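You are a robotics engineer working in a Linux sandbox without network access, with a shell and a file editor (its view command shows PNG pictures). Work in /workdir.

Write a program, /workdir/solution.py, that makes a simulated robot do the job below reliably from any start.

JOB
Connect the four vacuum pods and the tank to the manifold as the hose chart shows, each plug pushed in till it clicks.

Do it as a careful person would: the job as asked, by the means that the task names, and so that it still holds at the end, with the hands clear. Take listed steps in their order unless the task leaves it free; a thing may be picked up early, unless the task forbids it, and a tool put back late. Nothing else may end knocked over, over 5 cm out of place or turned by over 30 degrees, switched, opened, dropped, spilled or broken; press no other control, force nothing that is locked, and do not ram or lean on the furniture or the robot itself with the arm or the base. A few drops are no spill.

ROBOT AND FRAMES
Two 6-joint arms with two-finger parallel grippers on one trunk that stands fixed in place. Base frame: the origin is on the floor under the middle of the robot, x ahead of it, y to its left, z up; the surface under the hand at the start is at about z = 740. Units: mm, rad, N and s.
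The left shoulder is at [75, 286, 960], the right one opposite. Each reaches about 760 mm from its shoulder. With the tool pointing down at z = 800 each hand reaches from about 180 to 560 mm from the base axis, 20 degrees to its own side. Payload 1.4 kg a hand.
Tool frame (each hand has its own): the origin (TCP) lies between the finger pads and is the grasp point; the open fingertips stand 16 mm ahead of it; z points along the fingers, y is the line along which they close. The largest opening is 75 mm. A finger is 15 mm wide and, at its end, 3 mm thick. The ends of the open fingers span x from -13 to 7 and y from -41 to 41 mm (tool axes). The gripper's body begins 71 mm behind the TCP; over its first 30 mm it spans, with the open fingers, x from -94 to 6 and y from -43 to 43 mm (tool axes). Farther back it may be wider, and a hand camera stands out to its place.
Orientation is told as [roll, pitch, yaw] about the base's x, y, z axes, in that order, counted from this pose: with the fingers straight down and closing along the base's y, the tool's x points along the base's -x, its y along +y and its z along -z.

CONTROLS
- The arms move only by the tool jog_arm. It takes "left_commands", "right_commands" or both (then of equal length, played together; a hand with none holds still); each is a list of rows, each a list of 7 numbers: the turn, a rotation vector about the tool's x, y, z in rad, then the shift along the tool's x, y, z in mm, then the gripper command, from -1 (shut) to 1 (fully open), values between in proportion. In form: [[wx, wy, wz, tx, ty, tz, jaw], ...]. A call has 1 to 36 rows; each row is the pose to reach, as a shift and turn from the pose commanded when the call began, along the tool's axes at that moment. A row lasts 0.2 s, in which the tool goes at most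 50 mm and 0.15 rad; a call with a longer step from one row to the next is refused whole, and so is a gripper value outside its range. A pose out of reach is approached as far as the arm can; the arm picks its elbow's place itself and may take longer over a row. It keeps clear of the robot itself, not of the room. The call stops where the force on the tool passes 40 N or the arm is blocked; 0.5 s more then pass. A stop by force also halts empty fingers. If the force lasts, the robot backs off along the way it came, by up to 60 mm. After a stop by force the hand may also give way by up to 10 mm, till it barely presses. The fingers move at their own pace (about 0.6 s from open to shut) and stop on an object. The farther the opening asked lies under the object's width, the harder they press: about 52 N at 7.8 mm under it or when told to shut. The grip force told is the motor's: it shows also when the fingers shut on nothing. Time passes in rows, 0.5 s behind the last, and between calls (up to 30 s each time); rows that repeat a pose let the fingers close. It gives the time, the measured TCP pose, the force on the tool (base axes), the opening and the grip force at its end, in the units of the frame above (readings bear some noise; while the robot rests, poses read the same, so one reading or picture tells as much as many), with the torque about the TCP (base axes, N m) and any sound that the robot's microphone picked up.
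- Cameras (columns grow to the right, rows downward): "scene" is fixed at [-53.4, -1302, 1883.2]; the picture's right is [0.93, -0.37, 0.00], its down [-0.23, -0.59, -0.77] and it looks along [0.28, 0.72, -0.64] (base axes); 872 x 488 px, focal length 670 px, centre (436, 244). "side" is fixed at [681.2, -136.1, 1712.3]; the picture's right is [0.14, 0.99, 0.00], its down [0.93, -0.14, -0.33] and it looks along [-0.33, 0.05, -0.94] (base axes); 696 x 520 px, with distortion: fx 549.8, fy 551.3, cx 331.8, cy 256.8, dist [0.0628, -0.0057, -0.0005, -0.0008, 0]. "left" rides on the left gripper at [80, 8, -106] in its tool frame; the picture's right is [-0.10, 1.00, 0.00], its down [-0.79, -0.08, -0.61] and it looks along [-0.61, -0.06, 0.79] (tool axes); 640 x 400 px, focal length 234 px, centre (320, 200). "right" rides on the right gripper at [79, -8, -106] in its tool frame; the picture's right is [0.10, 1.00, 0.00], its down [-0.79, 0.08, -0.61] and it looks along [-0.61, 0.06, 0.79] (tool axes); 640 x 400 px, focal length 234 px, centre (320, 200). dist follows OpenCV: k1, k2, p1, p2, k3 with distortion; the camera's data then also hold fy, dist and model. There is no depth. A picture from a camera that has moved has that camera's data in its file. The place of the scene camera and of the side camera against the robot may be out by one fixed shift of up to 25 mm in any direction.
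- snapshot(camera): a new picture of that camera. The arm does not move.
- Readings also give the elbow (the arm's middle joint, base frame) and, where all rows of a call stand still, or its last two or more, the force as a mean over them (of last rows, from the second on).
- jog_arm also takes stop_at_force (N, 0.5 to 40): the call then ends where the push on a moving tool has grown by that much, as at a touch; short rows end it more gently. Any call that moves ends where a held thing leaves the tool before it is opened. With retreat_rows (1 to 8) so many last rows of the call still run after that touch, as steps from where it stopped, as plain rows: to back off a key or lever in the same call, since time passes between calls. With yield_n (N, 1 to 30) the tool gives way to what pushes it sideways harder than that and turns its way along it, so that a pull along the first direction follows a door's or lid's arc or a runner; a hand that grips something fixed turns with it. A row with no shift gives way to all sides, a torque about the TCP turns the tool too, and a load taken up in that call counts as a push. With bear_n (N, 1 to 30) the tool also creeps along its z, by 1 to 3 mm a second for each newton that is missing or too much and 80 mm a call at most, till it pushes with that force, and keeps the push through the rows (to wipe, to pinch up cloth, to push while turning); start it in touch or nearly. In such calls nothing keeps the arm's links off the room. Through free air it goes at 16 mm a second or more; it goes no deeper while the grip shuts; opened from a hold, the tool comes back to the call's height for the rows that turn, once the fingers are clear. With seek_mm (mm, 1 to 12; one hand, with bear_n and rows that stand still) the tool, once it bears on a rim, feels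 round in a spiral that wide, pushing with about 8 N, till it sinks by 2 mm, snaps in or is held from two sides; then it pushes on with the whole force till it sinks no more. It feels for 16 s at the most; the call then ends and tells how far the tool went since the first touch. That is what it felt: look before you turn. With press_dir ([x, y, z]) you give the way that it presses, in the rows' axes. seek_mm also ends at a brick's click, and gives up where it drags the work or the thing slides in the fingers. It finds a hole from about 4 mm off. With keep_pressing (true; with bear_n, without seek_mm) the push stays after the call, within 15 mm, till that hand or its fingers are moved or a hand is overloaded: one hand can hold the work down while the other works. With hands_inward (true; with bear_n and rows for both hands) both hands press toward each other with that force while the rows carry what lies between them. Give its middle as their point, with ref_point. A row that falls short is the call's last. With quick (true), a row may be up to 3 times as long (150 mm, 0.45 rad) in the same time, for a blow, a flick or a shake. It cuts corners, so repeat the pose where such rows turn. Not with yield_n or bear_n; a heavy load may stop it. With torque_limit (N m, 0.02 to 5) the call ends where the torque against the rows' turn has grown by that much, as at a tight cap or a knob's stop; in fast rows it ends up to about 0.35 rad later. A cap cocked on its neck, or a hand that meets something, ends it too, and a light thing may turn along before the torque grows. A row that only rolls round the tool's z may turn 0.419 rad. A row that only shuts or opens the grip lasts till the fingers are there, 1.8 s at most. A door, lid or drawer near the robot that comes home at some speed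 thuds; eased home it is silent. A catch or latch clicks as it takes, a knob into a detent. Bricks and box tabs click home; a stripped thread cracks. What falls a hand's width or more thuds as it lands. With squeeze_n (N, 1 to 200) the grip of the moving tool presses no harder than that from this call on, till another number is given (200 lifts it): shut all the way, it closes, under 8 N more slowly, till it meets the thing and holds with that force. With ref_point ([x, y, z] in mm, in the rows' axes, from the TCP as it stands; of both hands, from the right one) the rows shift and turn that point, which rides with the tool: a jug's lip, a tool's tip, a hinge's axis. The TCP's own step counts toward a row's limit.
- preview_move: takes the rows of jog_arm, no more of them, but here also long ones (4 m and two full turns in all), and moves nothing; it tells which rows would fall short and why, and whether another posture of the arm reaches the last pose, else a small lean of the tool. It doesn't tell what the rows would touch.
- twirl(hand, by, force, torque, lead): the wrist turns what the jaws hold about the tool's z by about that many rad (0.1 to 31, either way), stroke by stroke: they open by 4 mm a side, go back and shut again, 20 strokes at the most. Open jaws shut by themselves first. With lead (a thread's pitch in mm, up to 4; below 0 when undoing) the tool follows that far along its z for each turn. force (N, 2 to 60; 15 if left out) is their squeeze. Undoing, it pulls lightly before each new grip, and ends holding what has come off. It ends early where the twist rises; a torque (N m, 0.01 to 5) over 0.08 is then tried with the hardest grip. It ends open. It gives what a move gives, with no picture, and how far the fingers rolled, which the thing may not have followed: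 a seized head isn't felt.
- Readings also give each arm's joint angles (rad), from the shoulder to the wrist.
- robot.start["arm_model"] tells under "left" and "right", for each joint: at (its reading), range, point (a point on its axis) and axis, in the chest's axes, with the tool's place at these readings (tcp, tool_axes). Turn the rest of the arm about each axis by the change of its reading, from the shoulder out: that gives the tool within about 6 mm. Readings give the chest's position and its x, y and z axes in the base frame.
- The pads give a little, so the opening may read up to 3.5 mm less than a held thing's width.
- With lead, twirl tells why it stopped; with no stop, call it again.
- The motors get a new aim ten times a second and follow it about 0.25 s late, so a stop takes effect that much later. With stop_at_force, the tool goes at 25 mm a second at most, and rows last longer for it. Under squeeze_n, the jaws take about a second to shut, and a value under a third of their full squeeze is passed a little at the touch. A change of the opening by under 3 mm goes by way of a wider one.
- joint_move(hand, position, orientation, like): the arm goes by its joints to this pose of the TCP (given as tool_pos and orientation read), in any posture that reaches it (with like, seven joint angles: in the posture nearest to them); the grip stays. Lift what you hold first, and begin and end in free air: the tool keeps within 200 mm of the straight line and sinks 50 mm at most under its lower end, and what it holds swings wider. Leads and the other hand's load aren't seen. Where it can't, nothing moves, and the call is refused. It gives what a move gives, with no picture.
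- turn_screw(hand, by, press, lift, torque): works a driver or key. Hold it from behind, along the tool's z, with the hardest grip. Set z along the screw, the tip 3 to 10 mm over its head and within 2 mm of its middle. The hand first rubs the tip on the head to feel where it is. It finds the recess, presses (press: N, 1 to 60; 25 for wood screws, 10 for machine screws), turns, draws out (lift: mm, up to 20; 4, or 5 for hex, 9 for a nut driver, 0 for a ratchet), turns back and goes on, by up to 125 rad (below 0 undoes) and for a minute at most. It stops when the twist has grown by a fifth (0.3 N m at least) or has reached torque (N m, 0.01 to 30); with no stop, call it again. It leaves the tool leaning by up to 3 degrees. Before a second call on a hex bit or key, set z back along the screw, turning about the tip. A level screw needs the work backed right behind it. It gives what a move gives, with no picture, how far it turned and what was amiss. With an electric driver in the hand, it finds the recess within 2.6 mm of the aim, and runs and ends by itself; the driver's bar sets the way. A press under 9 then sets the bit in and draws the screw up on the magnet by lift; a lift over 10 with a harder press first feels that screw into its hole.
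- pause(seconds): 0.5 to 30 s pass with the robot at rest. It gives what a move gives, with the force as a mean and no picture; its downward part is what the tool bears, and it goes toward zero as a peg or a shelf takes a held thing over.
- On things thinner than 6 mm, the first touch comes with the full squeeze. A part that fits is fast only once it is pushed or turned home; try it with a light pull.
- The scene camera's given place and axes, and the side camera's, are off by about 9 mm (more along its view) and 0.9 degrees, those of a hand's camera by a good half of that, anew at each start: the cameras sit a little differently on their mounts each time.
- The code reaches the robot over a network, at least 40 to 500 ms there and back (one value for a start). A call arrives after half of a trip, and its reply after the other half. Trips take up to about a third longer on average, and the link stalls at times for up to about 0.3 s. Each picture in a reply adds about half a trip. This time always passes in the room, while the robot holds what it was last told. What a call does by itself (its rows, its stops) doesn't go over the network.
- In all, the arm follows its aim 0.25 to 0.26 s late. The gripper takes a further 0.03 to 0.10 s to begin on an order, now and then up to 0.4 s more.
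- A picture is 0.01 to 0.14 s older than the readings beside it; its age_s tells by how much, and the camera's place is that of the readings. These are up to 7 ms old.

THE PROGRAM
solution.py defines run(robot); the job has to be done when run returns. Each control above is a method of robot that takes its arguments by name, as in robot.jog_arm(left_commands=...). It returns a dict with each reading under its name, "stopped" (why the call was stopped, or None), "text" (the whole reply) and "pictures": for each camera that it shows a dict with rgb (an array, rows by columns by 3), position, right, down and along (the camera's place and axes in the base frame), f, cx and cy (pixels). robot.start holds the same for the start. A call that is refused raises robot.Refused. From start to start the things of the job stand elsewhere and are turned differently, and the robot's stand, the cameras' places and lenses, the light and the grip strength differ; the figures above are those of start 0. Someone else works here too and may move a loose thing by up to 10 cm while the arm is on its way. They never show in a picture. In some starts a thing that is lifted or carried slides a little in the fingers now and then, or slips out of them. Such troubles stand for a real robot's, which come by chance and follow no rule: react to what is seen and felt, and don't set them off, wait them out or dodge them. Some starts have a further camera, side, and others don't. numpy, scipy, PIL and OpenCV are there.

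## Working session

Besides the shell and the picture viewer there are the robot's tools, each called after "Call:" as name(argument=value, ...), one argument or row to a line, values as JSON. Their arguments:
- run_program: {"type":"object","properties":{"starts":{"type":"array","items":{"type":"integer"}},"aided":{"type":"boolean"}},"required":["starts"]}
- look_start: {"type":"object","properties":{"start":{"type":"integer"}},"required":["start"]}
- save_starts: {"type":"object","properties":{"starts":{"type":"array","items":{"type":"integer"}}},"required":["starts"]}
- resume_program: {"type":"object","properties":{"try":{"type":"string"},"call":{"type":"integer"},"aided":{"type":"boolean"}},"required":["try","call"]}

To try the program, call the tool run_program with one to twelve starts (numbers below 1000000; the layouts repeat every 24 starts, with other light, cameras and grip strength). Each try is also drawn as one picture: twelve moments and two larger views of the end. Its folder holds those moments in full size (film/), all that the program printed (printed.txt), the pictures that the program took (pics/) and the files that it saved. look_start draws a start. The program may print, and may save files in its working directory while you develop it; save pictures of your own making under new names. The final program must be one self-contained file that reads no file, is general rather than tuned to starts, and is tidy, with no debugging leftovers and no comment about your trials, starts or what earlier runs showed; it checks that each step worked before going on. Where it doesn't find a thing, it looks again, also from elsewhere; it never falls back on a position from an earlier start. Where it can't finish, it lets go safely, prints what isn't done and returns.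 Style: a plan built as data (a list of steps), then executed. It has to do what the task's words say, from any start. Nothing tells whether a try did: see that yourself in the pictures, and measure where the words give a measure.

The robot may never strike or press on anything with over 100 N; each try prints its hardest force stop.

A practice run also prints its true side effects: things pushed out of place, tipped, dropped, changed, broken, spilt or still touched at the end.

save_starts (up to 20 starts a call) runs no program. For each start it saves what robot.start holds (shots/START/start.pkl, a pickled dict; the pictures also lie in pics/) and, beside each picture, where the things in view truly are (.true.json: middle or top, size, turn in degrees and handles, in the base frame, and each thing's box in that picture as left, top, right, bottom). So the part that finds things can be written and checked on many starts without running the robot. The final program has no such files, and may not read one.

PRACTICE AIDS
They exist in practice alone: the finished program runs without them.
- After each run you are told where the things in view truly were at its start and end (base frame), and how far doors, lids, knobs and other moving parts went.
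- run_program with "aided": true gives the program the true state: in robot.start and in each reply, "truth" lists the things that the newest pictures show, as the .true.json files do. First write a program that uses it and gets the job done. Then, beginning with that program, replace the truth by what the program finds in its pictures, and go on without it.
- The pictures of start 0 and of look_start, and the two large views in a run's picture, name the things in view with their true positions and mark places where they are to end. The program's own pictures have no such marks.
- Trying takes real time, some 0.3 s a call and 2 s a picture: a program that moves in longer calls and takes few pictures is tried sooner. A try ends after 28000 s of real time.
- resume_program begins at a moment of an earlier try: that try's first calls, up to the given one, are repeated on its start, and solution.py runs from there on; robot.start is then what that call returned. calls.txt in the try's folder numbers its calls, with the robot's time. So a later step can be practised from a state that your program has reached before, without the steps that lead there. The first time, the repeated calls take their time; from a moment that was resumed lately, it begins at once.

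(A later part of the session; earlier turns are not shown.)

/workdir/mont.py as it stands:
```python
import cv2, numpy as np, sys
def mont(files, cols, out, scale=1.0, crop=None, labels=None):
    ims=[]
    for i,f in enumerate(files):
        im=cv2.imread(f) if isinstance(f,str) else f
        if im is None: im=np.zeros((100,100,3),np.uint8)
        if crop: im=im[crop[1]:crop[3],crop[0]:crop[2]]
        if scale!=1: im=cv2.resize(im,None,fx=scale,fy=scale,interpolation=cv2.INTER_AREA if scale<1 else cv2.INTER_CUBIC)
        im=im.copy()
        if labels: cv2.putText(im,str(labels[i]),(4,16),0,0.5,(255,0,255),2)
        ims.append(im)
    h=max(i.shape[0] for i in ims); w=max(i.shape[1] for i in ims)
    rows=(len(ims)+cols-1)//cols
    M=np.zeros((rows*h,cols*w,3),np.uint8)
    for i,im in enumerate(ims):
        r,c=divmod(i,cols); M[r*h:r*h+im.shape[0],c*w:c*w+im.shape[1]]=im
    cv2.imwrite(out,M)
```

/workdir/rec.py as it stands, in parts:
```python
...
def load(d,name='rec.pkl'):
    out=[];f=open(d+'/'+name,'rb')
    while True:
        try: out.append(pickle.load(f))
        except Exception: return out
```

```bash
cd /workdir && cat src/j_job.py; cat dbg.py build.py edit.py off.py
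```

```text
# ---------------------------------------------------------------- the job

# Places to look from, as x, y outward, z and tilt in degrees; both hands go there mirrored.
SURVEY = [(310, 380, 920, 0), (320, 380, 900, 35), (320, 170, 900, 35), (300, 270, 930, 20), (340, 200, 880, 30)]
VANTAGES = [(300, 200, 1000, 0), (370, 370, 960, 0), (270, 360, 980, -10), (390, 150, 950, 0)]
PARKED = (270, 400, 1020, 0)
CARRYING = TABLE + 85
NUDGES = (0, -2, 2)  # up or down, at each try to put a plug in
# Strokes of a push: force inward and sideways, twist and pitch about the pin in degrees.
PUSHES = [[(6, 0, 0, 0), (12, 0, 0, 0), *wiggle, (8, 0, 0, 0), (0, 0, 0, 0)] for wiggle in (
    [(17, 0, twist, 0) for twist in (4, 7, 0, -7, -7, 0, 7, 7, 0)],
    [(18, side, twist, -1.5) for side, twist in ((0, 3), (3, 5), (3, 0), (0, -5), (-3, -5), (-3, 0), (0, 5), (0, 0))])]
MOST_MOVES = 32


class Unfinished(Exception):
    """The job can't be taken any further."""


def mirrored(arm, x, y, z, tilt):
    return pose_at([x, y * SIDES[arm.side], z], tilt=np.radians(tilt))


def holds_plug(arm):
    return 11.5 < arm.gap < 16.5


class Job:
    def __init__(self, robot):
        self.body = Body(robot)
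        self.map, self.arms = self.body.map, self.body.arms
        self.start = robot.start
        self.grasps = {}
        self.tries = Counter()  # moves made for each step
        self.failures = []  # things as they lay when they could not be taken

    def spread(self, *where):
        """Takes both hands, wide open, to mirrored places."""
        for arm in self.arms:
            arm.opening = WIDE_OPEN
        self.body.travel({arm: [mirrored(arm, *where)] for arm in self.arms})

    # ------------------------------------------------------------ making the plan

    def survey(self):
        """Finds each camera's place against its fingers and the row of ports."""
        views = {arm: [View(self.start["pictures"][arm.side], arm)] for arm in self.arms}
        unsure, waiting, sightings = set(self.arms), [], Counter()
        for count, where in enumerate(SURVEY, 1):
            self.spread(*where)
            for arm in self.arms:
                views[arm].append(self.body.snapshot(arm))
                waiting.insert(0, views[arm][-1])
            if count < 3:
                continue
            unsure = {arm for arm in unsure if not self.map.see_fingertips(views[arm])}
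            while waiting and not unsure:
                view = waiting.pop(0)
                sightings[view.arm] += len(self.map.see(view, self.map.open_ports))
                keep_view(view, self.body)  #D
            log("survey", self.map.state[36:], list(sightings.values()))  #D
            if all(sightings[arm] >= 8 for arm in self.arms):
                return
        raise Unfinished("the ports were not found")

    def read_chart(self):
        """The colour of hose for each port."""
        readings = Counter()
        x, y, _ = self.map.port("C")
        for back, aside, z, tilt in ((110, 150, 1010, 57), (60, 130, 990, 62), (130, 220, 1030, 55), (40, 170, 1000, 60)):
            places = {arm: [max(x - back, 350), SIDES[arm.side] * max(aside + SIDES[arm.side] * y, 110), z] for arm in self.arms}
            self.body.travel({arm: [pose_at(place, tilt=np.radians(tilt))] for arm, place in places.items()})
            for arm in self.arms:
                readings += read_chart(self.body.look(arm))
            log("chart", [(''.join(c[0] if c != 'black' else 'k' for c in r), n) for r, n in readings.most_common(3)])  #D
            for reading, count in readings.most_common(1):
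                if count >= 5 and count >= 0.7 * sum(readings.values()):
                    return dict(zip(PORTS, reading))
        raise Unfinished("the hose chart could not be read")

    def make_plan(self):
        self.survey()
        self.grasps = {port: plugging_grasps(self.arms, self.map, port) for port in PORTS}
        colours = self.read_chart()
        return [Step(colours[port], port, other) for port in PORTS for other in PORTS
                if other != port and colours[other] == colours[port]]

    # ------------------------------------------------------------ choosing what comes next

    def choose(self, steps):
        """Looks over the bench for the move that promises best.

        A hose begun is finished first. Then comes the one nearest to the row, before others are laid over it.
        """
        bench = Bench(self.map, self.grasps, self.arms, self.failures)
        for count, where in enumerate(VANTAGES, 1):
            self.spread(*where)
            for arm in self.arms:
                bench.add(self.body.look(arm), {step.colour for step in steps})
            log("seen", "; ".join(f"{c} " + " ".join("(%.0f %.0f %.0f %.2f)" % (*p.place[:2], np.degrees(p.yaw), p.fit) for p in ps) for c, ps in bench.plugs.items() if ps), unseated(self.map))  #D
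            delays = {step: 2 * self.tries[step] + (-12 if step.other_port in self.map.filled else bench.distance(step.colour) / 8)
                      for step in steps}
            steps = sorted(steps, key=delays.get)
            if count < 3 and not all(bench.ends(steps[0])):
                continue
            moves = [move for move in map(bench.plugging, steps) if move]
            for step in steps:
                if all(move.cost + delays[move.step] > 4 + delays[step] for move in moves):
                    moves += filter(None, [bench.moving(step)])
            log("moves", [(m.step.port, round(m.cost, 1), round(delays[m.step]), "lay" if m.spot else "") for m in moves])  #D
            if moves:
                return min(moves, key=lambda move: move.cost + delays[move.step])
        raise Unfinished("no plug that is left could be found and reached")

    # ------------------------------------------------------------ taking and carrying

    def hover(self, arm, pose):
        """Brings the hand down to a pose from above, while the other one gets out of the way."""
        route = [shifted(pose, 40 * UP), pose]
        routes = {other: route if other is arm else [mirrored(other, *PARKED)] for other in self.arms}
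        return self.body.travel(routes) or self.body.go(arm, pose, holds=2)

    def pick(self, thing, grasps):
        """Shuts the hand on a plug or a piece of hose; gives the grasp and the thing as last seen."""
        body, arm = self.body, grasps[0].arm
        arm.opening = 50
        if not self.hover(arm, shifted(find_grasp(self.map, grasps, thing).pose(thing), HOVER)):
            return None, None
        high, expected, is_plug = body.look(arm), thing.place, not isinstance(thing, Piece)
        if is_plug:
            thing = min(loose_plugs(self.map, high, thing.colour, expected), default=None,
                        key=lambda plug: np.linalg.norm(plug.place - expected))
        else:
            thing = find_hose(high, thing)
        grasp = thing and find_grasp(self.map, grasps, thing, margin=0)
        log("high", show(thing), grasp and grasp[1:])  #D
        if not grasp:
            return None, None
        arm.opening = grasp.opening
        if not body.go(arm, shifted(grasp.pose(thing), 60 * UP), shifted(grasp.pose(thing), 28 * UP), holds=2):
            return None, None
        low = body.look(arm)
        thing = fit_plug([high, low], thing, [10, 10, 4, 0.2, 0.01, 0.2]) if is_plug else find_hose(low, thing)
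        log("low", show(thing), thing and clutter([low], thing), thing and true(thing))  #D
        if not thing or thing.fit < 0.4:
            return None, None
        pose = grasp.pose(thing)
        if not (body.go(arm, shifted(pose, 9 * UP)) and body.go(arm, pose)):
            return None, None
        log("down", body.miss(arm, pose))  #D
        body.grip(arm, 0)
        log("gap", arm.gap)  #D
        return (grasp, thing) if (holds_plug(arm) if is_plug else 2 < arm.gap < 9) else (None, None)

    def carry(self, arm, *goal):
        """Lifts what the hand holds, and takes it to the goal clear of the robot and the fixtures."""
        lifted = self.body.pose(arm)
        lifted[2] = max(CARRYING, lifted[2] + 20)
        clear = shifted(lifted, -max(self.map.depth(lifted[:3]) + 85, 0) * self.map.inward)
        clear[0] = max(clear[0], 320)
        return self.body.go(arm, lifted, clear, *goal, pace=30, holds=2)

    def let_go(self, arm):
        """Opens the hand and lifts it away."""
        if arm.opening < 28:
            self.body.grip(arm, 28)
        pose = self.body.pose(arm)
        back = 20 * self.map.inward * (self.map.depth(pose[:3]) > -80)
        self.body.go(arm, shifted(pose, 30 * UP), shifted(pose, max(CARRYING + 55 - pose[2], 40) * UP - back), holds=0)

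    def put_down(self, arm):
        pose = self.body.pose(arm)
        clear = shifted(pose, -max(self.map.depth(pose[:3]) + 85, 0) * self.map.inward)
        self.body.go(arm, clear, shifted(clear, (TABLE + 26 - clear[2]) * UP))

    def lay(self, grasp, spot):
        pose = grasp._replace(roll=0).pose(spot)
        if not self.carry(grasp.arm, shifted(pose, 60 * UP), pose):
            self.put_down(grasp.arm)

    # ------------------------------------------------------------ plugging in

    def in_hand(self, arm, plug):
        """The plug's pose in the tool's frame, now that the fingers have turned and centred it."""
        pose = self.body.pose(arm)
        axes = tool_axes(*pose[3:])
        along = unit((plug.axes[:, 0] @ axes) * [1, 0, 1])
        return plug._replace(place=((plug.place - pose[:3]) @ axes) * [1, 0, 1], axes=np.c_[along, [0, 1, 0], np.cross(along, [0, 1, 0])])

    def secure(self, arm, plug):
        """Looks how the plug sits in the fingers, and takes it anew if that is too far back or forward."""
        body = self.body
        views = [body.look(arm)]
        held = fit_held(views, self.in_hand(arm, plug))
        off = held.place @ held.axes[:, 0] - AHEAD
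        log("grip", show(self.in_hand(arm, plug)), "->", show(held), off)  #D
        if abs(off) > 4.5:
            pose = body.pose(arm)
            body.grip(arm, 24)
            body.go(arm, shifted(pose, off * heading(pose[3])))
            body.grip(arm, 0)
            views = [body.look(arm)]
            held = fit_held(views, held._replace(place=held.at([-off, 0, 0])))
            log("regrip", show(held), held.place @ held.axes[:, 0] - AHEAD)  #D
        return held, views

    def facing(self, held, port, gap, aside=0.0, above=0.0):
        """The pose that brings the pin's tip so far before the port, the nose a little raised."""
        tilt = np.arctan2(held.axes[2, 0], -held.axes[0, 0]) + 0.015
        tilt = np.clip(tilt, lean_for(port) + (0.035 if port == "TANK" else -0.1), lean_for(port) + 0.12)
        tip = self.map.port(port) + euler(0, 0, self.map.yaw) @ [-gap, aside, above]
        return pose_at(tip - tool_axes(self.map.yaw, tilt) @ held.tip, self.map.yaw, tilt)

    def push(self, arm, held, strokes):
        """Presses the plug in from where its pin touches, and lets up again; True if it clicked.

        The joints are soft, so a straight push is had by aiming each beyond its place by what it yields.
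        """
        body, row = self.body, euler(0, 0, self.map.yaw)
        _, axes, jacobian = arm.chain.solve(arm.q + self.map.offsets(arm.side))
        aims = []
        for force, sideways, twist, pitch in strokes:
            rock = row @ np.radians([twist, pitch, 0])
            aims.append(arm.aim + np.linalg.solve(jacobian, np.r_[3 * self.map.inward - np.cross(rock, axes @ held.tip), rock])
                        + GIVE * (row @ [force, sideways, 0] @ jacobian[:3]) / 1000)
        body.heard = ""
        body.play({arm: aims})
        return body.heard.rfind("snap") > body.heard.rfind("pop")

    def insert(self, arm, plug, port):
        """Carries the held plug to the port, lines it up and pushes it in; True once it has clicked."""
        body = self.body
        held, views = self.secure(arm, plug)
        beside = 36 * np.sign(body.pose(arm)[1] - self.map.port(port)[1])
        for nudge in NUDGES:
            if not (self.carry(arm, self.facing(held, port, 56, beside, 35)) and holds_plug(arm)):
                return False
            views.append(body.look(arm, self.map.open_ports))
            log("aside", views[-1].ports, self.map.port(port), show(held))  #D
            sighting = self.facing(held, port, 42, views[-1].eye[1] / 2, -7 if port == "TANK" else -2)
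            if not (body.go(arm, shifted(sighting, -10 * self.map.inward)) and body.go(arm, sighting, holds=2) and holds_plug(arm)):
                return False
            views.append(body.look(arm, self.map.open_ports))
            held = fit_held(views[-3:], held)
            log("slit", port in views[-1].ports, len(views[-1].ports), self.map.port(port), show(held), body.miss(arm, self.facing(held, port, 0)), true(body.pose(arm)))  #D
            if held.fit < 0.07:
                return False
            # Along the camera's line of sight, the pin meets the hole even if its distance is misjudged.
            sight = tool_axes(*self.facing(held, port, 0)[3:]) @ (held.tip - views[-1].eye)
            for gap in (22, 13, 6, -4):
                pose = self.facing(held, port, gap, 0, nudge - gap * sight[2] / (sight @ self.map.inward))
                body.go(arm, pose)
                log("near", gap, body.miss(arm, pose), true(pose))  #D
            for strokes in PUSHES:
                clicked = self.push(arm, held, strokes)
                log("push", body.miss(arm, self.facing(held, port, 0)), body.heard, true(body.pose(arm)))  #D
                if clicked:
                    return True
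            body.go(arm, shifted(pose, -30 * self.map.inward))
        return False

    # ------------------------------------------------------------ working through the plan

    def make(self, move):
        step, arm = move.step, move.grasps[0].arm
        log("MOVE", step.colour, step.port, arm.side, type(move.thing).__name__, show(move.thing), "TO " + show(move.spot) if move.spot else "")  #D
        self.tries[step] += 1
        grasp, thing = self.pick(move.thing, move.grasps)
        if grasp and move.spot:
            self.lay(grasp, move.spot)
        elif grasp and self.insert(arm, thing, step.port):
            self.map.filled.add(step.port)
        elif grasp:
            self.put_down(arm)
        else:
            self.failures.append(move.thing)
        self.let_go(arm)
        log("RESULT", step.port, bool(grasp), step.port in self.map.filled)  #D

    def execute(self, plan):
        for _ in range(MOST_MOVES):
            pending = [step for step in plan if step.port not in self.map.filled]
            if not pending:
                return
            if self.body.robot.t > 700: break  #D
            self.make(self.choose(pending))
        raise Unfinished("too many attempts failed")


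def run(robot):
    robot = begin(robot)  #D
    job = Job(robot)
    try:
        job.execute(job.make_plan())
    except Unfinished as reason:
        print(f"Not done: {reason}; still open: {', '.join(job.map.open_ports)}")
    job.spread(*PARKED)
    [job.body.look(arm) for arm in job.arms]  #D
    log("END", job.map.open_ports, sum(job.tries.values()))  #D
"""dev only hooks, imported by the debug build"""
import pickle,sys,os,time,numpy as np,cv2
from rec import Rec
np.set_printoptions(suppress=True,linewidth=220,precision=1,floatmode='fixed',legacy='1.25')
G={}
def begin(robot):
    r=Rec(robot);G['r']=r;G['v']=open('views.pkl','wb')
    if 'arm_model' not in r.start:
        st=pickle.load(open('/workdir/shots/0/start.pkl','rb'));s=dict(r.pause(seconds=.5));s['arm_model']=st['arm_model'];s['pictures']={}
        for k in('left','right'): s['pictures'][k]=r.snapshot(camera=k)['pictures'][k]
        r.start=s
    return r
def log(*a):
    r=G.get('r')
    if r: print('%d %.0f'%(r.n,r.t),*[('%.2f'%x if isinstance(x,float) else x) for x in a])
def show(p):
    if p is None: return 'None'
    return '%s %s yaw %.1f pitch %.1f fit %.2f'%(p.colour,p.place,np.degrees(p.yaw),np.degrees(np.arcsin(p.axes[2,0])),p.fit)
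def true(p):
    r=G.get('r');place=p.place if hasattr(p,'place') else p[:3]
    T=[t for t in (r.truth or []) if 'plug' in t['name'] and (not hasattr(p,'colour') or p.colour in t['name'])]
    if not T: return ''
    t=min(T,key=lambda t:np.linalg.norm(np.array(t['centre'])-place));c=np.array(t['centre'])
    if not hasattr(p,'colour') and 'row' in G:
        d=c-[*G['row'],772];d[1]-=min((320,215,90,45,0,-45,-90,-195,-295,-395),key=lambda y:abs(y-d[1]));d[0]+=22
        return 'REL %d %d %d t%s'%(*d,t['tilt'])
    return 'TRUE %d %d %d t%s'%(*c,t['tilt'])
def keep_view(v,body):
    r=G['r'];a=v.arm;x,y=body.map.state[36:38]
    G['row']=(min((420,470,520),key=lambda k:abs(k-x)),min((-125,-75,-25,25,75,125),key=lambda k:abs(k-y+x*body.map.yaw)))
    pickle.dump(dict(n=r.n,side=a.side,q=v.q,gap=v.gap,place=v.place,axes=v.axes,tool_place=v.tool_place,tool_axes=v.tool_axes,white=a.white,state=body.map.state.copy(),cov=body.map.cov.copy(),
      camera_place=a.camera_place,camera_axes=a.camera_axes,ports=v.ports,f=v.focus,c=v.centre+.5,truth=r.truth,filled=set(body.map.filled),rgb=cv2.imencode('.png',np.clip(v.rgb*a.white+.5,0,255).astype(np.uint8))[1]),G['v']);G['v'].flush()

def unseated(m):
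    r=G['r'];x,y=G['row'];o=[]
    P={"POD 1": 320, "POD 2": 215, "A": 90, "B": 45, "C": 0, "D": -45, "IN": -90,"POD 3": -195, "POD 4": -295, "TANK": -395}
    for t in r.truth or []:
        if 'plug' not in t['name']: continue
        c=t['centre']
        for p in m.filled:
            if abs(c[1]-y-P[p])<5 and abs(c[2]-771)<6 and x-30<c[0]<x-15.5: o.append('%s dx%d'%(p,c[0]-x+22))
        if c[2]<735: o.append('%s z%d'%(t['name'].split()[0],c[2]))
    return 'OUT '+' '.join(o) if o else ''
"""build.py [final]: joins src/*.py into solution.py"""
import glob,sys,re
final='final' in sys.argv
parts=[open(f).read().strip('\n') for f in sorted(glob.glob('/workdir/src/*.py'))]
text='\n\n\n'.join(parts)+'\n'
if final: text=''.join(l for l in text.splitlines(True) if not l.rstrip().endswith('#D'))
else: text=text.replace('\nSIDES =',"\nimport sys; sys.path.insert(0,'/workdir')\nfrom dbg import begin,log,show,true,keep_view,unseated\nSIDES =",1)
compile(text,'solution.py','exec');open('/workdir/solution.py','w').write(text);print(len(text.splitlines()),'lines')
def sub(f,a,b):
    s=open(f).read();assert s.count(a)==1,(f,a,s.count(a));open(f,'w').write(s.replace(a,b))
def between(f,a,b,new):
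    s=open(f).read();i=s.index(a);j=s.index(b,i+1) if b else len(s);open(f,'w').write(s[:i]+new+s[j:])
"""offline helpers"""
import glob,sys,time,json,types
from rec import load,unpack
from mont import mont
from dbg import show
log=lambda *a:None
keep_view=log;true=unseated=lambda p:''
exec(''.join(open(f).read()+'\n' for f in sorted(glob.glob('/workdir/src/*.py'))))
np.set_printoptions(suppress=True,linewidth=200,precision=2)
def bgr(v,g=200): return np.clip(v.rgb[...,::-1]*g,0,255).astype(np.uint8).copy()
def mkview(d):
    a=types.SimpleNamespace(side=d['side'],q=d['q'],gap=d['gap'],white=d['white'],camera_place=d['camera_place'],camera_axes=d['camera_axes'])
    v=View(dict(rgb=cv2.imdecode(d['rgb'],1),f=d['f'],cx=d['c'][0],cy=d['c'][1]),a)
    for k in('place','axes','tool_place','tool_axes','ports','n','truth','state','cov'): setattr(v,k,d[k])
    v.mask_gripper();v.map=Map();v.map.state=d['state'].copy();v.map.cov=d['cov'].copy();v.map.row_found=True;v.map.filled=d.get('filled',set());return v
def rundir(r): return glob.glob(f'/workdir/runs/*{r}')[0] if not r.startswith('/') else r
def views(r): return {d['n']:d for d in load(rundir(r),'views.pkl')}
def zoom(v,centre,size,k,pts=(),mask=False,g=200):
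    c=np.round(centre).astype(int);x0,y0=c[0]-size[0]//2,c[1]-size[1]//2
    M=np.array([[k,0,-k*x0+(k-1)/2],[0,k,-k*y0+(k-1)/2]],float);im=cv2.warpAffine(bgr(v,g),M,(int(size[0]*k),int(size[1]*k)),flags=cv2.INTER_CUBIC)
    if mask:
        m=cv2.warpAffine(v.blind,M,im.shape[1::-1],flags=cv2.INTER_NEAREST).astype(np.uint8);im[cv2.morphologyEx(m,cv2.MORPH_GRADIENT,np.ones((2,2)))>0]=(255,255,0)
    for P,col in pts:
        for p in np.reshape(P,(-1,2)):
            if np.isfinite(p).all(): cv2.circle(im,tuple((M@np.r_[p,1]).round().astype(int)),1,col,-1)
    return im
```

```bash
cd /workdir && cat sm.py lay.py t9.py tp.py pv.py; python sm.py 023 | sed -E 's/ low\(p[-0-9.]+ f([0-9.]+)\)/ f\1/; s/ => True//; s/ => False/ --/' | grep -v '^ *OUT' | cut -c1-170 | head -150
```

```text
"""sm.py run... : one line per move"""
import sys,re,glob
for r in sys.argv[1:]:
  for d in sorted(glob.glob(f'/workdir/runs/{r}*'),key=lambda d:int(d.split('start')[1])):
    print('==',d.split('/')[-1]);o=''
    for l in open(d+'/log.txt'):
        w=l.split()
        if len(w)<3: print(l.strip());continue
        k=w[2]
        if k=='MOVE': o=f"{w[0]}@{w[1]} "+l.split('MOVE ')[1].split('[')[0].replace('right','R').replace('left','L').replace('Plug ','').rsplit(' ',2)[0]+(' LAY' if ' TO ' in l else '')
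        elif k=='high' and 'None' in l: o+=' high:None'
        elif k=='low':
            m=re.search(r'pitch (\S+) fit (\S+)',l);o+=' low(p%s f%s)'%(m[1],m[2]) if m else ' low:None'
        elif k=='grip': o+=' off'+w[-1][:4]
        elif k=='regrip': o+=' RE'+w[-1][:4]
        elif k=='seen' and 'OUT' in l: print('   ',w[0],l[l.index('OUT'):].strip())
        elif k=='gap': o+=' g'+w[3][:4]
        elif k=='slit': o+=' |%s%s'%(w[0],'' if w[3]=='True' else '!')
        elif k=='near' and w[3] in('-3','-4'): o+=' '+(l.split('REL ')[1].strip() if 'REL' in l else '')
        elif k=='push': o+=' SNAP' if 'snap' in l else ' x'+(l.split('REL ')[1].strip().replace(' ',',') if 'REL' in l else '')
        elif k=='STOPPED': o+=' STOP'+('b' if 'blocked' in l else 'F' if 'force' in l else 'r')
        elif k=='MISS': o+=' MISS'
        elif k=='HEARD' and w[3]!='snap': o+=' '+w[3].upper()
        elif k=='RESULT': print(o,'=>',w[-1]);o=''
        elif k in('END','done:'): print(o,l.strip())
import json,glob,numpy as np,cv2
from mont import mont
P=dict(yellow=(320,45),blue=(215,-45),red=(90,-195),green=(0,-295),black=(-90,-395))
COL=dict(red=(0,0,220),yellow=(0,190,220),green=(0,160,0),blue=(220,80,0),black=(0,0,0))
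ims=[];lab=[]
for s in range(24):
    A={}
    for f in glob.glob(f'/workdir/shots/{s}/pics/*.true.json'):
        T=json.load(open(f));T=T if isinstance(T,list) else T.get('things',T)
        for t in T: A[(t['name'],tuple(t['centre']))]=t
    st=open('/workdir/rows.json').read() if False else None
    im=np.full((170,385,3),255,np.uint8);k=.28
    px=lambda p:(int(192-p[1]*k),int(190-p[0]*k+10))
    rows=[t for t in A.values() if 'hose' not in t['name']]
    for t in rows: cv2.circle(im,px(t['centre']),3,(128,128,128),-1)
    for c,col in COL.items():
        E=[t['centre'] for t in A.values() if t['name']==c+' hose plug'];M=[t['centre'] for t in A.values() if t['name']==c+' hose']
        for e in E:
            cv2.circle(im,px(e),4,col,-1)
            if M: cv2.line(im,px(e),px(M[0]),col,1,cv2.LINE_AA)
    ims.append(im);lab.append(str(s))
    if s<2: print(set(t['name'] for t in rows))
mont(ims,4,'v/a.png',labels=lab)
from off import *
import pickle
st=pickle.load(open('shots/0/start.pkl','rb'));arms=[Arm(st,s) for s in SIDES]
CH={'red':('A','POD 3'),'yellow':('POD 1','B'),'green':('C','POD 4'),'blue':('POD 2','D'),'black':('IN','TANK')}
plan=[Step(c,a,b) for c,(p,q) in CH.items() for a,b in((p,q),(q,p))]
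for r,ns,filled in (('015_start0',(15,16),()),('015_start0',(425,426),('POD 1',)),('015_start6',(14,15),()),('015_start6',(170,171),('B',))):
    V=views(r);vs=[mkview(V[n]) for n in ns];m=vs[-1].map;m.filled=set(filled);t=time.time()
    G={p:plugging_grasps(arms,m,p) for p in PORTS};b=Bench(m,G,arms)
    for v in vs: b.add(v,COLOURS)
    print(r,ns,'%.1fs'%(time.time()-t),{p:''.join(sorted({g.arm.side[0] for g in G[p]})) for p in G})
    for s in plan:
        if s.port in filled: continue
        t=time.time();a=b.plugging(s);t1=time.time();c=b.moving(s);e=b.ends(s)[0]
        print(' ',s.colour,s.port,e and (e.place[:2].round(),round(np.degrees(e.yaw))),a and (round(a.cost,1),a.grasps[0].arm.side),'|',c and (round(c.cost,1),type(c.thing).__name__,c.thing.place[:2].round(),c.grasps[0].arm.side,c.grasps[0][1::3],c.spot.place[:2].round(),round(np.degrees(c.spot.yaw))),'%.1f %.1f'%(t1-t,time.time()-t1))
"""tp.py run colour : true plug places over time"""
from off import *
V=views(sys.argv[1].replace('/','_start'));last=None
for n,d in V.items():
    T=[t for t in d['truth'] or [] if 'plug' in t['name'] and sys.argv[2] in t['name']]
    s=' '.join('(%d %d %d y%d t%d)'%(*t['centre'],t['yaw'],t['tilt']) for t in sorted(T,key=lambda t:t['centre'][1]))
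    if s and s!=last: print(n,s);last=s
"""pv.py 023/1:208,210 ... whole views, upright"""
from off import *
ims=[];lab=[];k=1
for a in sys.argv[1:]:
    r,ns=a.split(':');V=views(r.replace('/','_start'))
    for n in ns.split(','):
        n=min(m for m in V if m>=int(n));v=mkview(V[n]);ims.append(cv2.resize(bgr(v)[::-1,::-1][90:].copy(),None,fx=.8,fy=.8,interpolation=cv2.INTER_AREA));lab.append(f'{r[4:]}:{n}{v.arm.side[0]}')
mont(ims,3,'v/a.png',labels=lab)
== 023_start0
15@20 green POD 4 R f0.74 g14.4 off-3.0 |28 2 0 -1 t91 SNAP
38@53 green C R f0.66 g14.2 off-1.6 |51 1 0 -1 t91 SNAP
61@85 blue POD 2 L f0.77 g14.1 off0.09 |74 2 0 -1 t91 SNAP
84@117 blue D R f0.76 g14.2 off-1.6 |97 1 0 0 t90 SNAP
107@149 red A R f0.82 g13.9 off-2.9 |120 1 0 -1 t91 SNAP
130@182 red POD 3 R f0.79 g14.1 off-3.2 |143 3 0 -1 t91 SNAP
153@215 black TANK R Piece LAY f0.80 g6.00 --
166@243 black TANK R f0.69 g14.0 off-0.0 |179! 3 1 -1 t92 SNAP
189@277 black IN R f0.64 g14.3 off-0.8 |202! 2 0 -1 t91 SNAP
212@310 yellow POD 1 R Piece LAY f0.83 g5.10 --
225@334 yellow POD 1 L f0.84 g13.9 off-0.1 |238 2 0 0 t91 SNAP
248@364 yellow B L f0.83 g14.3 off0.58 |261 0 0 -1 t91 SNAP
 271 399 END [] 12
== 023_start1
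15@22 green POD 4 R f0.64 g14.1 off-1.5 |28! 0 -1 -2 t91 SNAP
38@60 green C R f0.71 g13.9 off-2.1 |51! 0 0 -1 t91 SNAP
61@96 red POD 3 R f0.79 g14.4 off-2.3 |74 3 0 -1 t93 SNAP
84@133 red A L f0.84 g13.9 off0.89 |97 -1 1 -5 t91 x-1,2,-8,t90 x-1,2,-10,t89 MISS |109 -1 0 -6 t91 x-1,1,-9,t90 x-1,1,-10,t89 |121 1 0 -1 t91 SNAP
131@209 black TANK R f0.63 g13.9 off-4.8 RE-5.5 |148! 7 0 0 t91 STOPF SNAP
158@249 black IN R f0.67 g14.3 off-8.0 RE-5.8 |175 2 0 -1 t91 SNAP
185@292 blue POD 2 L f0.75 g14.3 off-0.8 |198! 4 -1 -1 t91 SNAP
208@329 blue D R Piece LAY f0.64 g6.70 MISS --
227@357 blue D L Piece LAY f0.60 g5.20 MISS --
241@383 blue D R high:None --
247@392 blue D R high:None --
253@400 blue D R high:None --
259@410 blue D L Piece LAY f0.75 g4.60 MISS MISS --
272@431 blue D R Piece LAY high:None --
278@442 blue D R Piece LAY high:None --
284@452 blue D R Piece LAY high:None --
290@463 blue D L Piece LAY high:None --
296@473 yellow POD 1 R Piece LAY f0.85 g4.30 MISS --
315@505 blue D L Piece LAY high:None --
321@516 yellow POD 1 L f0.83 g14.0 off0.65 |334 4 0 -1 t91 SNAP
344@554 yellow B L MISS f0.85 g14.2 off1.59 |357 1 1 -1 t91 SNAP
367@590 blue D R Piece LAY high:None --
373@600 blue D R Piece LAY high:None --
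379@611 blue D R Piece LAY high:None --
385@621 blue D R Piece LAY high:None --
391@632 blue D R Piece LAY high:None --
397@642 blue D R Piece LAY high:None --
403@653 blue D R Piece LAY high:None --
409@663 blue D R Piece LAY high:None --
415@674 blue D R Piece LAY high:None --
421@684 blue D R Piece LAY high:None --
427@695 blue D R Piece LAY high:None --
 MISS 433 706 END ['D'] 32
== 023_start3
15@23 green POD 4 R f0.66 g13.9 off-3.8 |28 2 0 -1 t90 SNAP
38@62 green C R f0.71 g13.9 off-3.8 |51 0 0 0 t91 SNAP
61@103 blue POD 2 L f0.79 g14.2 off-1.2 |74! 2 0 0 t91 SNAP
84@140 blue D R f0.53 g13.8 off-15. RE-0.1 |101! 4 0 0 t90 SNAP
111@183 red A R f0.80 g14.1 off4.78 RE3.34 |128! 0 0 0 t90 SNAP
138@228 red POD 3 R f0.80 g14.3 off-3.5 |151 1 0 -2 t90 STOPF x1,0,-1,t89 SNAP
162@269 black TANK R Piece LAY f0.81 g4.50 MISS --
175@298 black TANK R high:None --
181@311 black TANK R high:None --
187@325 black IN L LAY high:None --
193@338 black TANK R Piece LAY f0.81 g4.80 --
206@362 black IN L LAY high:None --
212@375 black TANK R high:None --
218@388 black IN R Piece LAY f0.78 g4.40 --
231@414 black IN R LAY high:None --
237@426 yellow POD 1 R Piece LAY STOPr MISS f0.86 g4.50 --
251@456 yellow POD 1 L f0.81 g14.5 off-1.4 |264 2 0 0 t90 SNAP
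274@495 yellow B L f0.83 g13.9 off-1.2 |287 2 0 0 t90 SNAP
297@535 black TANK R Piece LAY f0.79 g5.10 MISS MISS --
310@559 black TANK R f0.69 g14.2 off-0.3 |323! 7 1 0 t89 SNAP
333@601 black IN R f0.73 g14.3 off1.01 |346 0 -1 -2 t91 SNAP
 356 641 END [] 21
== 023_start5
15@20 green POD 4 R f0.71 g14.3 off-3.1 |28 1 0 0 t89 SNAP
38@53 green C L f0.77 g14.2 off-2.0 |51 -1 3 -4 t91 x-1,3,-4,t90 x-1,4,-5,t89 |63 -1 0 -5 t90 x-1,1,-10,t89 x-1,1,-10,t89 |75 0 0 0 t90 SNAP
85@121 red POD 3 R f0.54 g13.6 off-9.7 RE0.48 |102 2 0 -1 t91 SNAP
112@168 red A L f0.78 g14.3 off-2.6 |125 0 -1 -2 t91 SNAP
138@203 black IN L f0.62 g14.1 off-10. RE-3.1 |155! 1 -1 -2 t91 SNAP
168@245 black TANK R Piece LAY f0.80 g5.00 MISS MISS --
    181 OUT black z529
    184 OUT black z531
184@281 black TANK R Piece LAY MISS f0.65 g0.00 --
    196 OUT black z531
196@300 black TANK R high:None --
    202 OUT black z531
202@311 black TANK R high:None --
    208 OUT black z531
208@324 black TANK R Piece LAY high:None --
    214 OUT black z531
214@335 black TANK R Piece LAY high:None --
    220 OUT black z531
    223 OUT black z531
223@350 black TANK R Piece LAY MISS high:None --
    229 OUT black z531
229@362 black TANK R Piece LAY high:None --
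    235 OUT black z531
235@374 black TANK R Piece LAY STOPr --
    242 OUT black z531
    245 OUT black z531
245@391 black TANK R Piece LAY f0.66 g0.30 --
    257 OUT black z531
257@412 black TANK R high:None --
    263 OUT black z531
    266 OUT black z531
266@427 blue POD 2 L f0.80 g14.3 off-2.0 |279 1 0 -1 t91 SNAP
    289 OUT black z531
    292 OUT black z531
292@476 blue D L high:None --
    298 OUT black z531
    301 OUT black z531
301@493 blue D R Piece LAY high:None --
    307 OUT black z531
    310 OUT black z531
310@506 blue D R Piece LAY f0.62 g4.30 POP MISS --
    323 OUT black z518
323@528 blue D R Piece LAY f0.79 g4.60 --
    336 OUT black z508
    339 OUT black z508
339@554 blue D L high:None --
    345 OUT black z508
    348 OUT black z508
348@572 blue D L high:None --
    354 OUT black z508
    357 OUT black z508
357@589 blue D L Piece LAY f0.82 g4.30 MISS THUD, --
    370 OUT black z8 black z157
370@609 blue D L f0.78 g14.0 off1.28 |383 1 0 -1 t91 SNAP
    393 OUT black z7 black z157
393@644 black TANK R Piece LAY high:None --
    399 OUT black z7 black z157
399@672 yellow POD 1 L f0.78 g14.6 off-13. RE0.94 POP, |416! 0 0 6 t99 x0,0,3,t98 x0,-1,0,t98 MISS |428 0 3 4 t100 x0,2,2,t99 x0,1,-1,t98 |440! 0 2 3 t100 x0,1,-1,t99 x4,
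 453 749 END ['POD 1', 'B', 'TANK'] 27
== 023_start10
18@23 green POD 4 R f0.63 g14.2 off-2.3 |31 0 0 -1 t92 SNAP
41@58 green C L f0.68 g14.0 off-4.1 |54 1 0 -1 t93 SNAP
64@93 red A L f0.78 g14.3 off-6.5 RE2.02 |81 2 0 -1 t93 SNAP
94@135 red POD 3 R f0.80 g14.3 off-1.2 |107 4 1 -1 t92 SNAP
117@168 blue POD 2 L Piece LAY f0.79 g5.00 --
130@189 blue POD 2 L f0.74 g14.3 off-2.8 |143! 3 0 0 t91 SNAP
153@223 blue D L f0.58 g14.2 off-1.5 |166! -5 1 0 t91 x7,0,-1,t93 x7,0,-1,t92 |178! -6 4 -2 t90 x7,0,-1,t92 x7,0,-1,t92 |190! -2 0 1 t90 x7,0,-1,t92 x7,0,0,t90 --
203@304 blue D R f0.68 g14.3 off-0.9 |216 -1 1 -2 t90 SNAP
226@336 black TANK R Piece LAY high:None --
232@350 black TANK R Piece LAY f0.79 g8.50 --
    245 OUT yellow z724
245@384 black IN R Piece LAY f0.79 g4.10 MISS --
    258 OUT yellow z724
258@406 black TANK R f0.65 g13.6 off1.45 |271 0 0 -3 t91 SNAP
    281 OUT yellow z725
281@441 black IN R f0.63 g14.2 off-4.6 RE0.15 |298 2 0 -2 t93 SNAP
    308 OUT yellow z725
    311 OUT yellow z725
```

```bash
cd /workdir && ls shots; ls shots/0 shots/0/pics; ls runs; cat shots/0/pics/*side*.true.json | head -c 2500
```

```text
0
1
10
11
12
13
14
15
16
17
18
19
2
20
21
22
23
3
4
5
6
7
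8
9
shots/0:
pics
start.pkl

shots/0/pics:
000_left.json
000_left.png
000_left.true.json
000_right.json
000_right.png
000_right.true.json
000_scene.json
000_scene.png
000_scene.true.json
000_side.json
000_side.png
000_side.true.json
003_start0
004_start0
005_start0
005_start6
006_start0
007_start0
008_start0
009_start0
010_start0
011_start0
012_start0
013_start0
014_start0
014_start1
014_start10
014_start11
014_start2
014_start3
014_start4
014_start5
014_start6
014_start7
014_start8
014_start9
015_start0
015_start3
015_start6
016_start0
017_start0
018_start0
018_start1
018_start2
018_start3
018_start4
018_start5
019_start0
019_start2
019_start3
019_start4
019_start5
019_start6
020_start0
020_start2
020_start3
020_start4
020_start5
020_start7
021_start0
021_start2
021_start3
021_start5
021_start8
022_start0
022_start1
022_start2
022_start3
022_start4
022_start5
023_start0
023_start1
023_start10
023_start14
023_start17
023_start20
023_start3
023_start5
{"time_s": 0.0, "things": [{"name": "red hose", "centre": [384.0, -190.0, 746.0], "corners": [[339.0, 44.0, 750.0], [396.0, -430.0, 747.0], [396.0, -430.0, 747.0], [339.0, 44.0, 750.0]], "top_z": 750.0, "box": [138, 244, 398, 314]}, {"name": "red hose plug", "centre": [330.0, 63.0, 748.0], "size": [15.0, 15.0, 46.0], "yaw": -66.0, "tilt": 86, "foot_top_z": [739.0, 757.0], "box": [396, 233, 418, 248]}, {"name": "red hose plug", "centre": [397.0, -451.0, 747.0], "size": [15.0, 15.0, 46.0], "yaw": 107.0, "tilt": 90, "foot_top_z": [740.0, 755.0], "box": [112, 309, 140, 321]}, {"name": "yellow hose", "centre": [265.0, -76.0, 744.0], "corners": [[247.0, 165.0, 747.0], [283.0, -316.0, 747.0], [283.0, -316.0, 747.0], [247.0, 165.0, 747.0]], "top_z": 747.0, "box": [289, 191, 452, 229]}, {"name": "yellow hose plug", "centre": [246.0,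 185.0, 747.0], "size": [15.0, 15.0, 46.0], "yaw": 17.0, "tilt": 90, "foot_top_z": [740.0, 755.0], "box": [450, 185, 474, 196]}, {"name": "yellow hose plug", "centre": [285.0, -337.0, 747.0], "size": [15.0, 15.0, 46.0], "yaw": 152.0, "tilt": 90, "foot_top_z": [740.0, 755.0], "box": [176, 241, 190, 253]}, {"name": "green hose", "centre": [449.0, -162.0, 746.0], "corners": [[438.0, -401.0, 747.0], [438.0, -401.0, 747.0], [483.0, 76.0, 747.0], [483.0, 76.0, 747.0]], "top_z": 749.0, "box": [156, 313, 431, 335]}, {"name": "green hose plug", "centre": [486.0, 97.0, 747.0], "size": [15.0, 15.0, 46.0], "yaw": 95.0, "tilt": 90, "foot_top_z": [740.0, 755.0], "box": [430, 315, 457, 325]}, {"name": "green hose plug", "centre": [439.0, -422.0, 747.0], "size": [15.0, 15.0, 46.0], "yaw": 82.0, "tilt": 90, "foot_top_z": [740.0, 755.0], "box": [130, 330, 157, 343]}, {"name": "blue hose", "centre": [414.0, -31.0, 744.0], "corners": [[373.0, 206.0, 747.0], [481.0, -261.0, 747.0], [481.0, -261.0, 747.0], [373.0, 206.0, 747.0]], "top_z": 747.0, "box": [239, 249, 489, 347]}, {"name": "blue hose plug", "centre": [370.0, 227.0, 747.0], "size": [15.0, 15.0, 46.0], "yaw": 100.0, "tilt": 90, "foot_top_z": [740.0, 755.0], "box": [488, 242, 512, 254]}, {"name": "blue hose plug", "centre": [489.0, -280.0, 747.0], "size": [15.0, 15.0, 46.0], "yaw": 139.0, "tilt": 90, "foot_top_z": [740.0, 755.0], "box": [217, 344, 242, 361]}, {"name": "black hose", "centre": [387.0, 11.0, 746.0], "corners": [[330.0, -220.0, 747.0], [330.0, -220.0, 747.0], [468.0, 237.0, 747.0], [468.0, 237.0, 747.0]], "top_z": 749.0, "box": [268, 255, 518, 300]}, {"name": "black hose plug", "centre": 
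```

```bash
cd /workdir && cat > top.py <<'E'
"""top.py starts: the start pictures laid flat on the table (robot at the bottom)"""
import sys,pickle,numpy as np,cv2,json,glob
from mont import mont
ims=[];lab=[]
k=.6
for s in sys.argv[1:]:
    st=pickle.load(open(f'shots/{s}/start.pkl','rb'));P=st['pictures']
    X,Y=np.meshgrid(np.arange(620,130,-1/k),np.arange(620,-640,-1/k),indexing='ij');W=np.stack([X,Y,0*X+745],-1)
    out=None
    for c in('scene','side'):
        if c not in P: continue
        p=P[c];L=(W-p['position'])@np.array([p['right'],p['down'],p['along']]).T;u=L[...,:2]/L[...,2:]
        r2=(u**2).sum(-1,keepdims=True);d=p.get('dist',[0,0]);u=u*(1+d[0]*r2+d[1]*r2**2)
        px=(u*[p['f'],p.get('fy',p['f'])]+[p['cx'],p['cy']]).astype(np.float32)
        out=cv2.remap(p['rgb'][...,::-1].copy(),px,None,cv2.INTER_CUBIC)
    ims.append(out);lab.append(s+' '+','.join(c for c in P if c in('side','scene')))
mont(ims,2,'v/a.png',labels=lab)
E
python top.py 0 1 2 3 4 5 6 7
```

```text
(no output)
```

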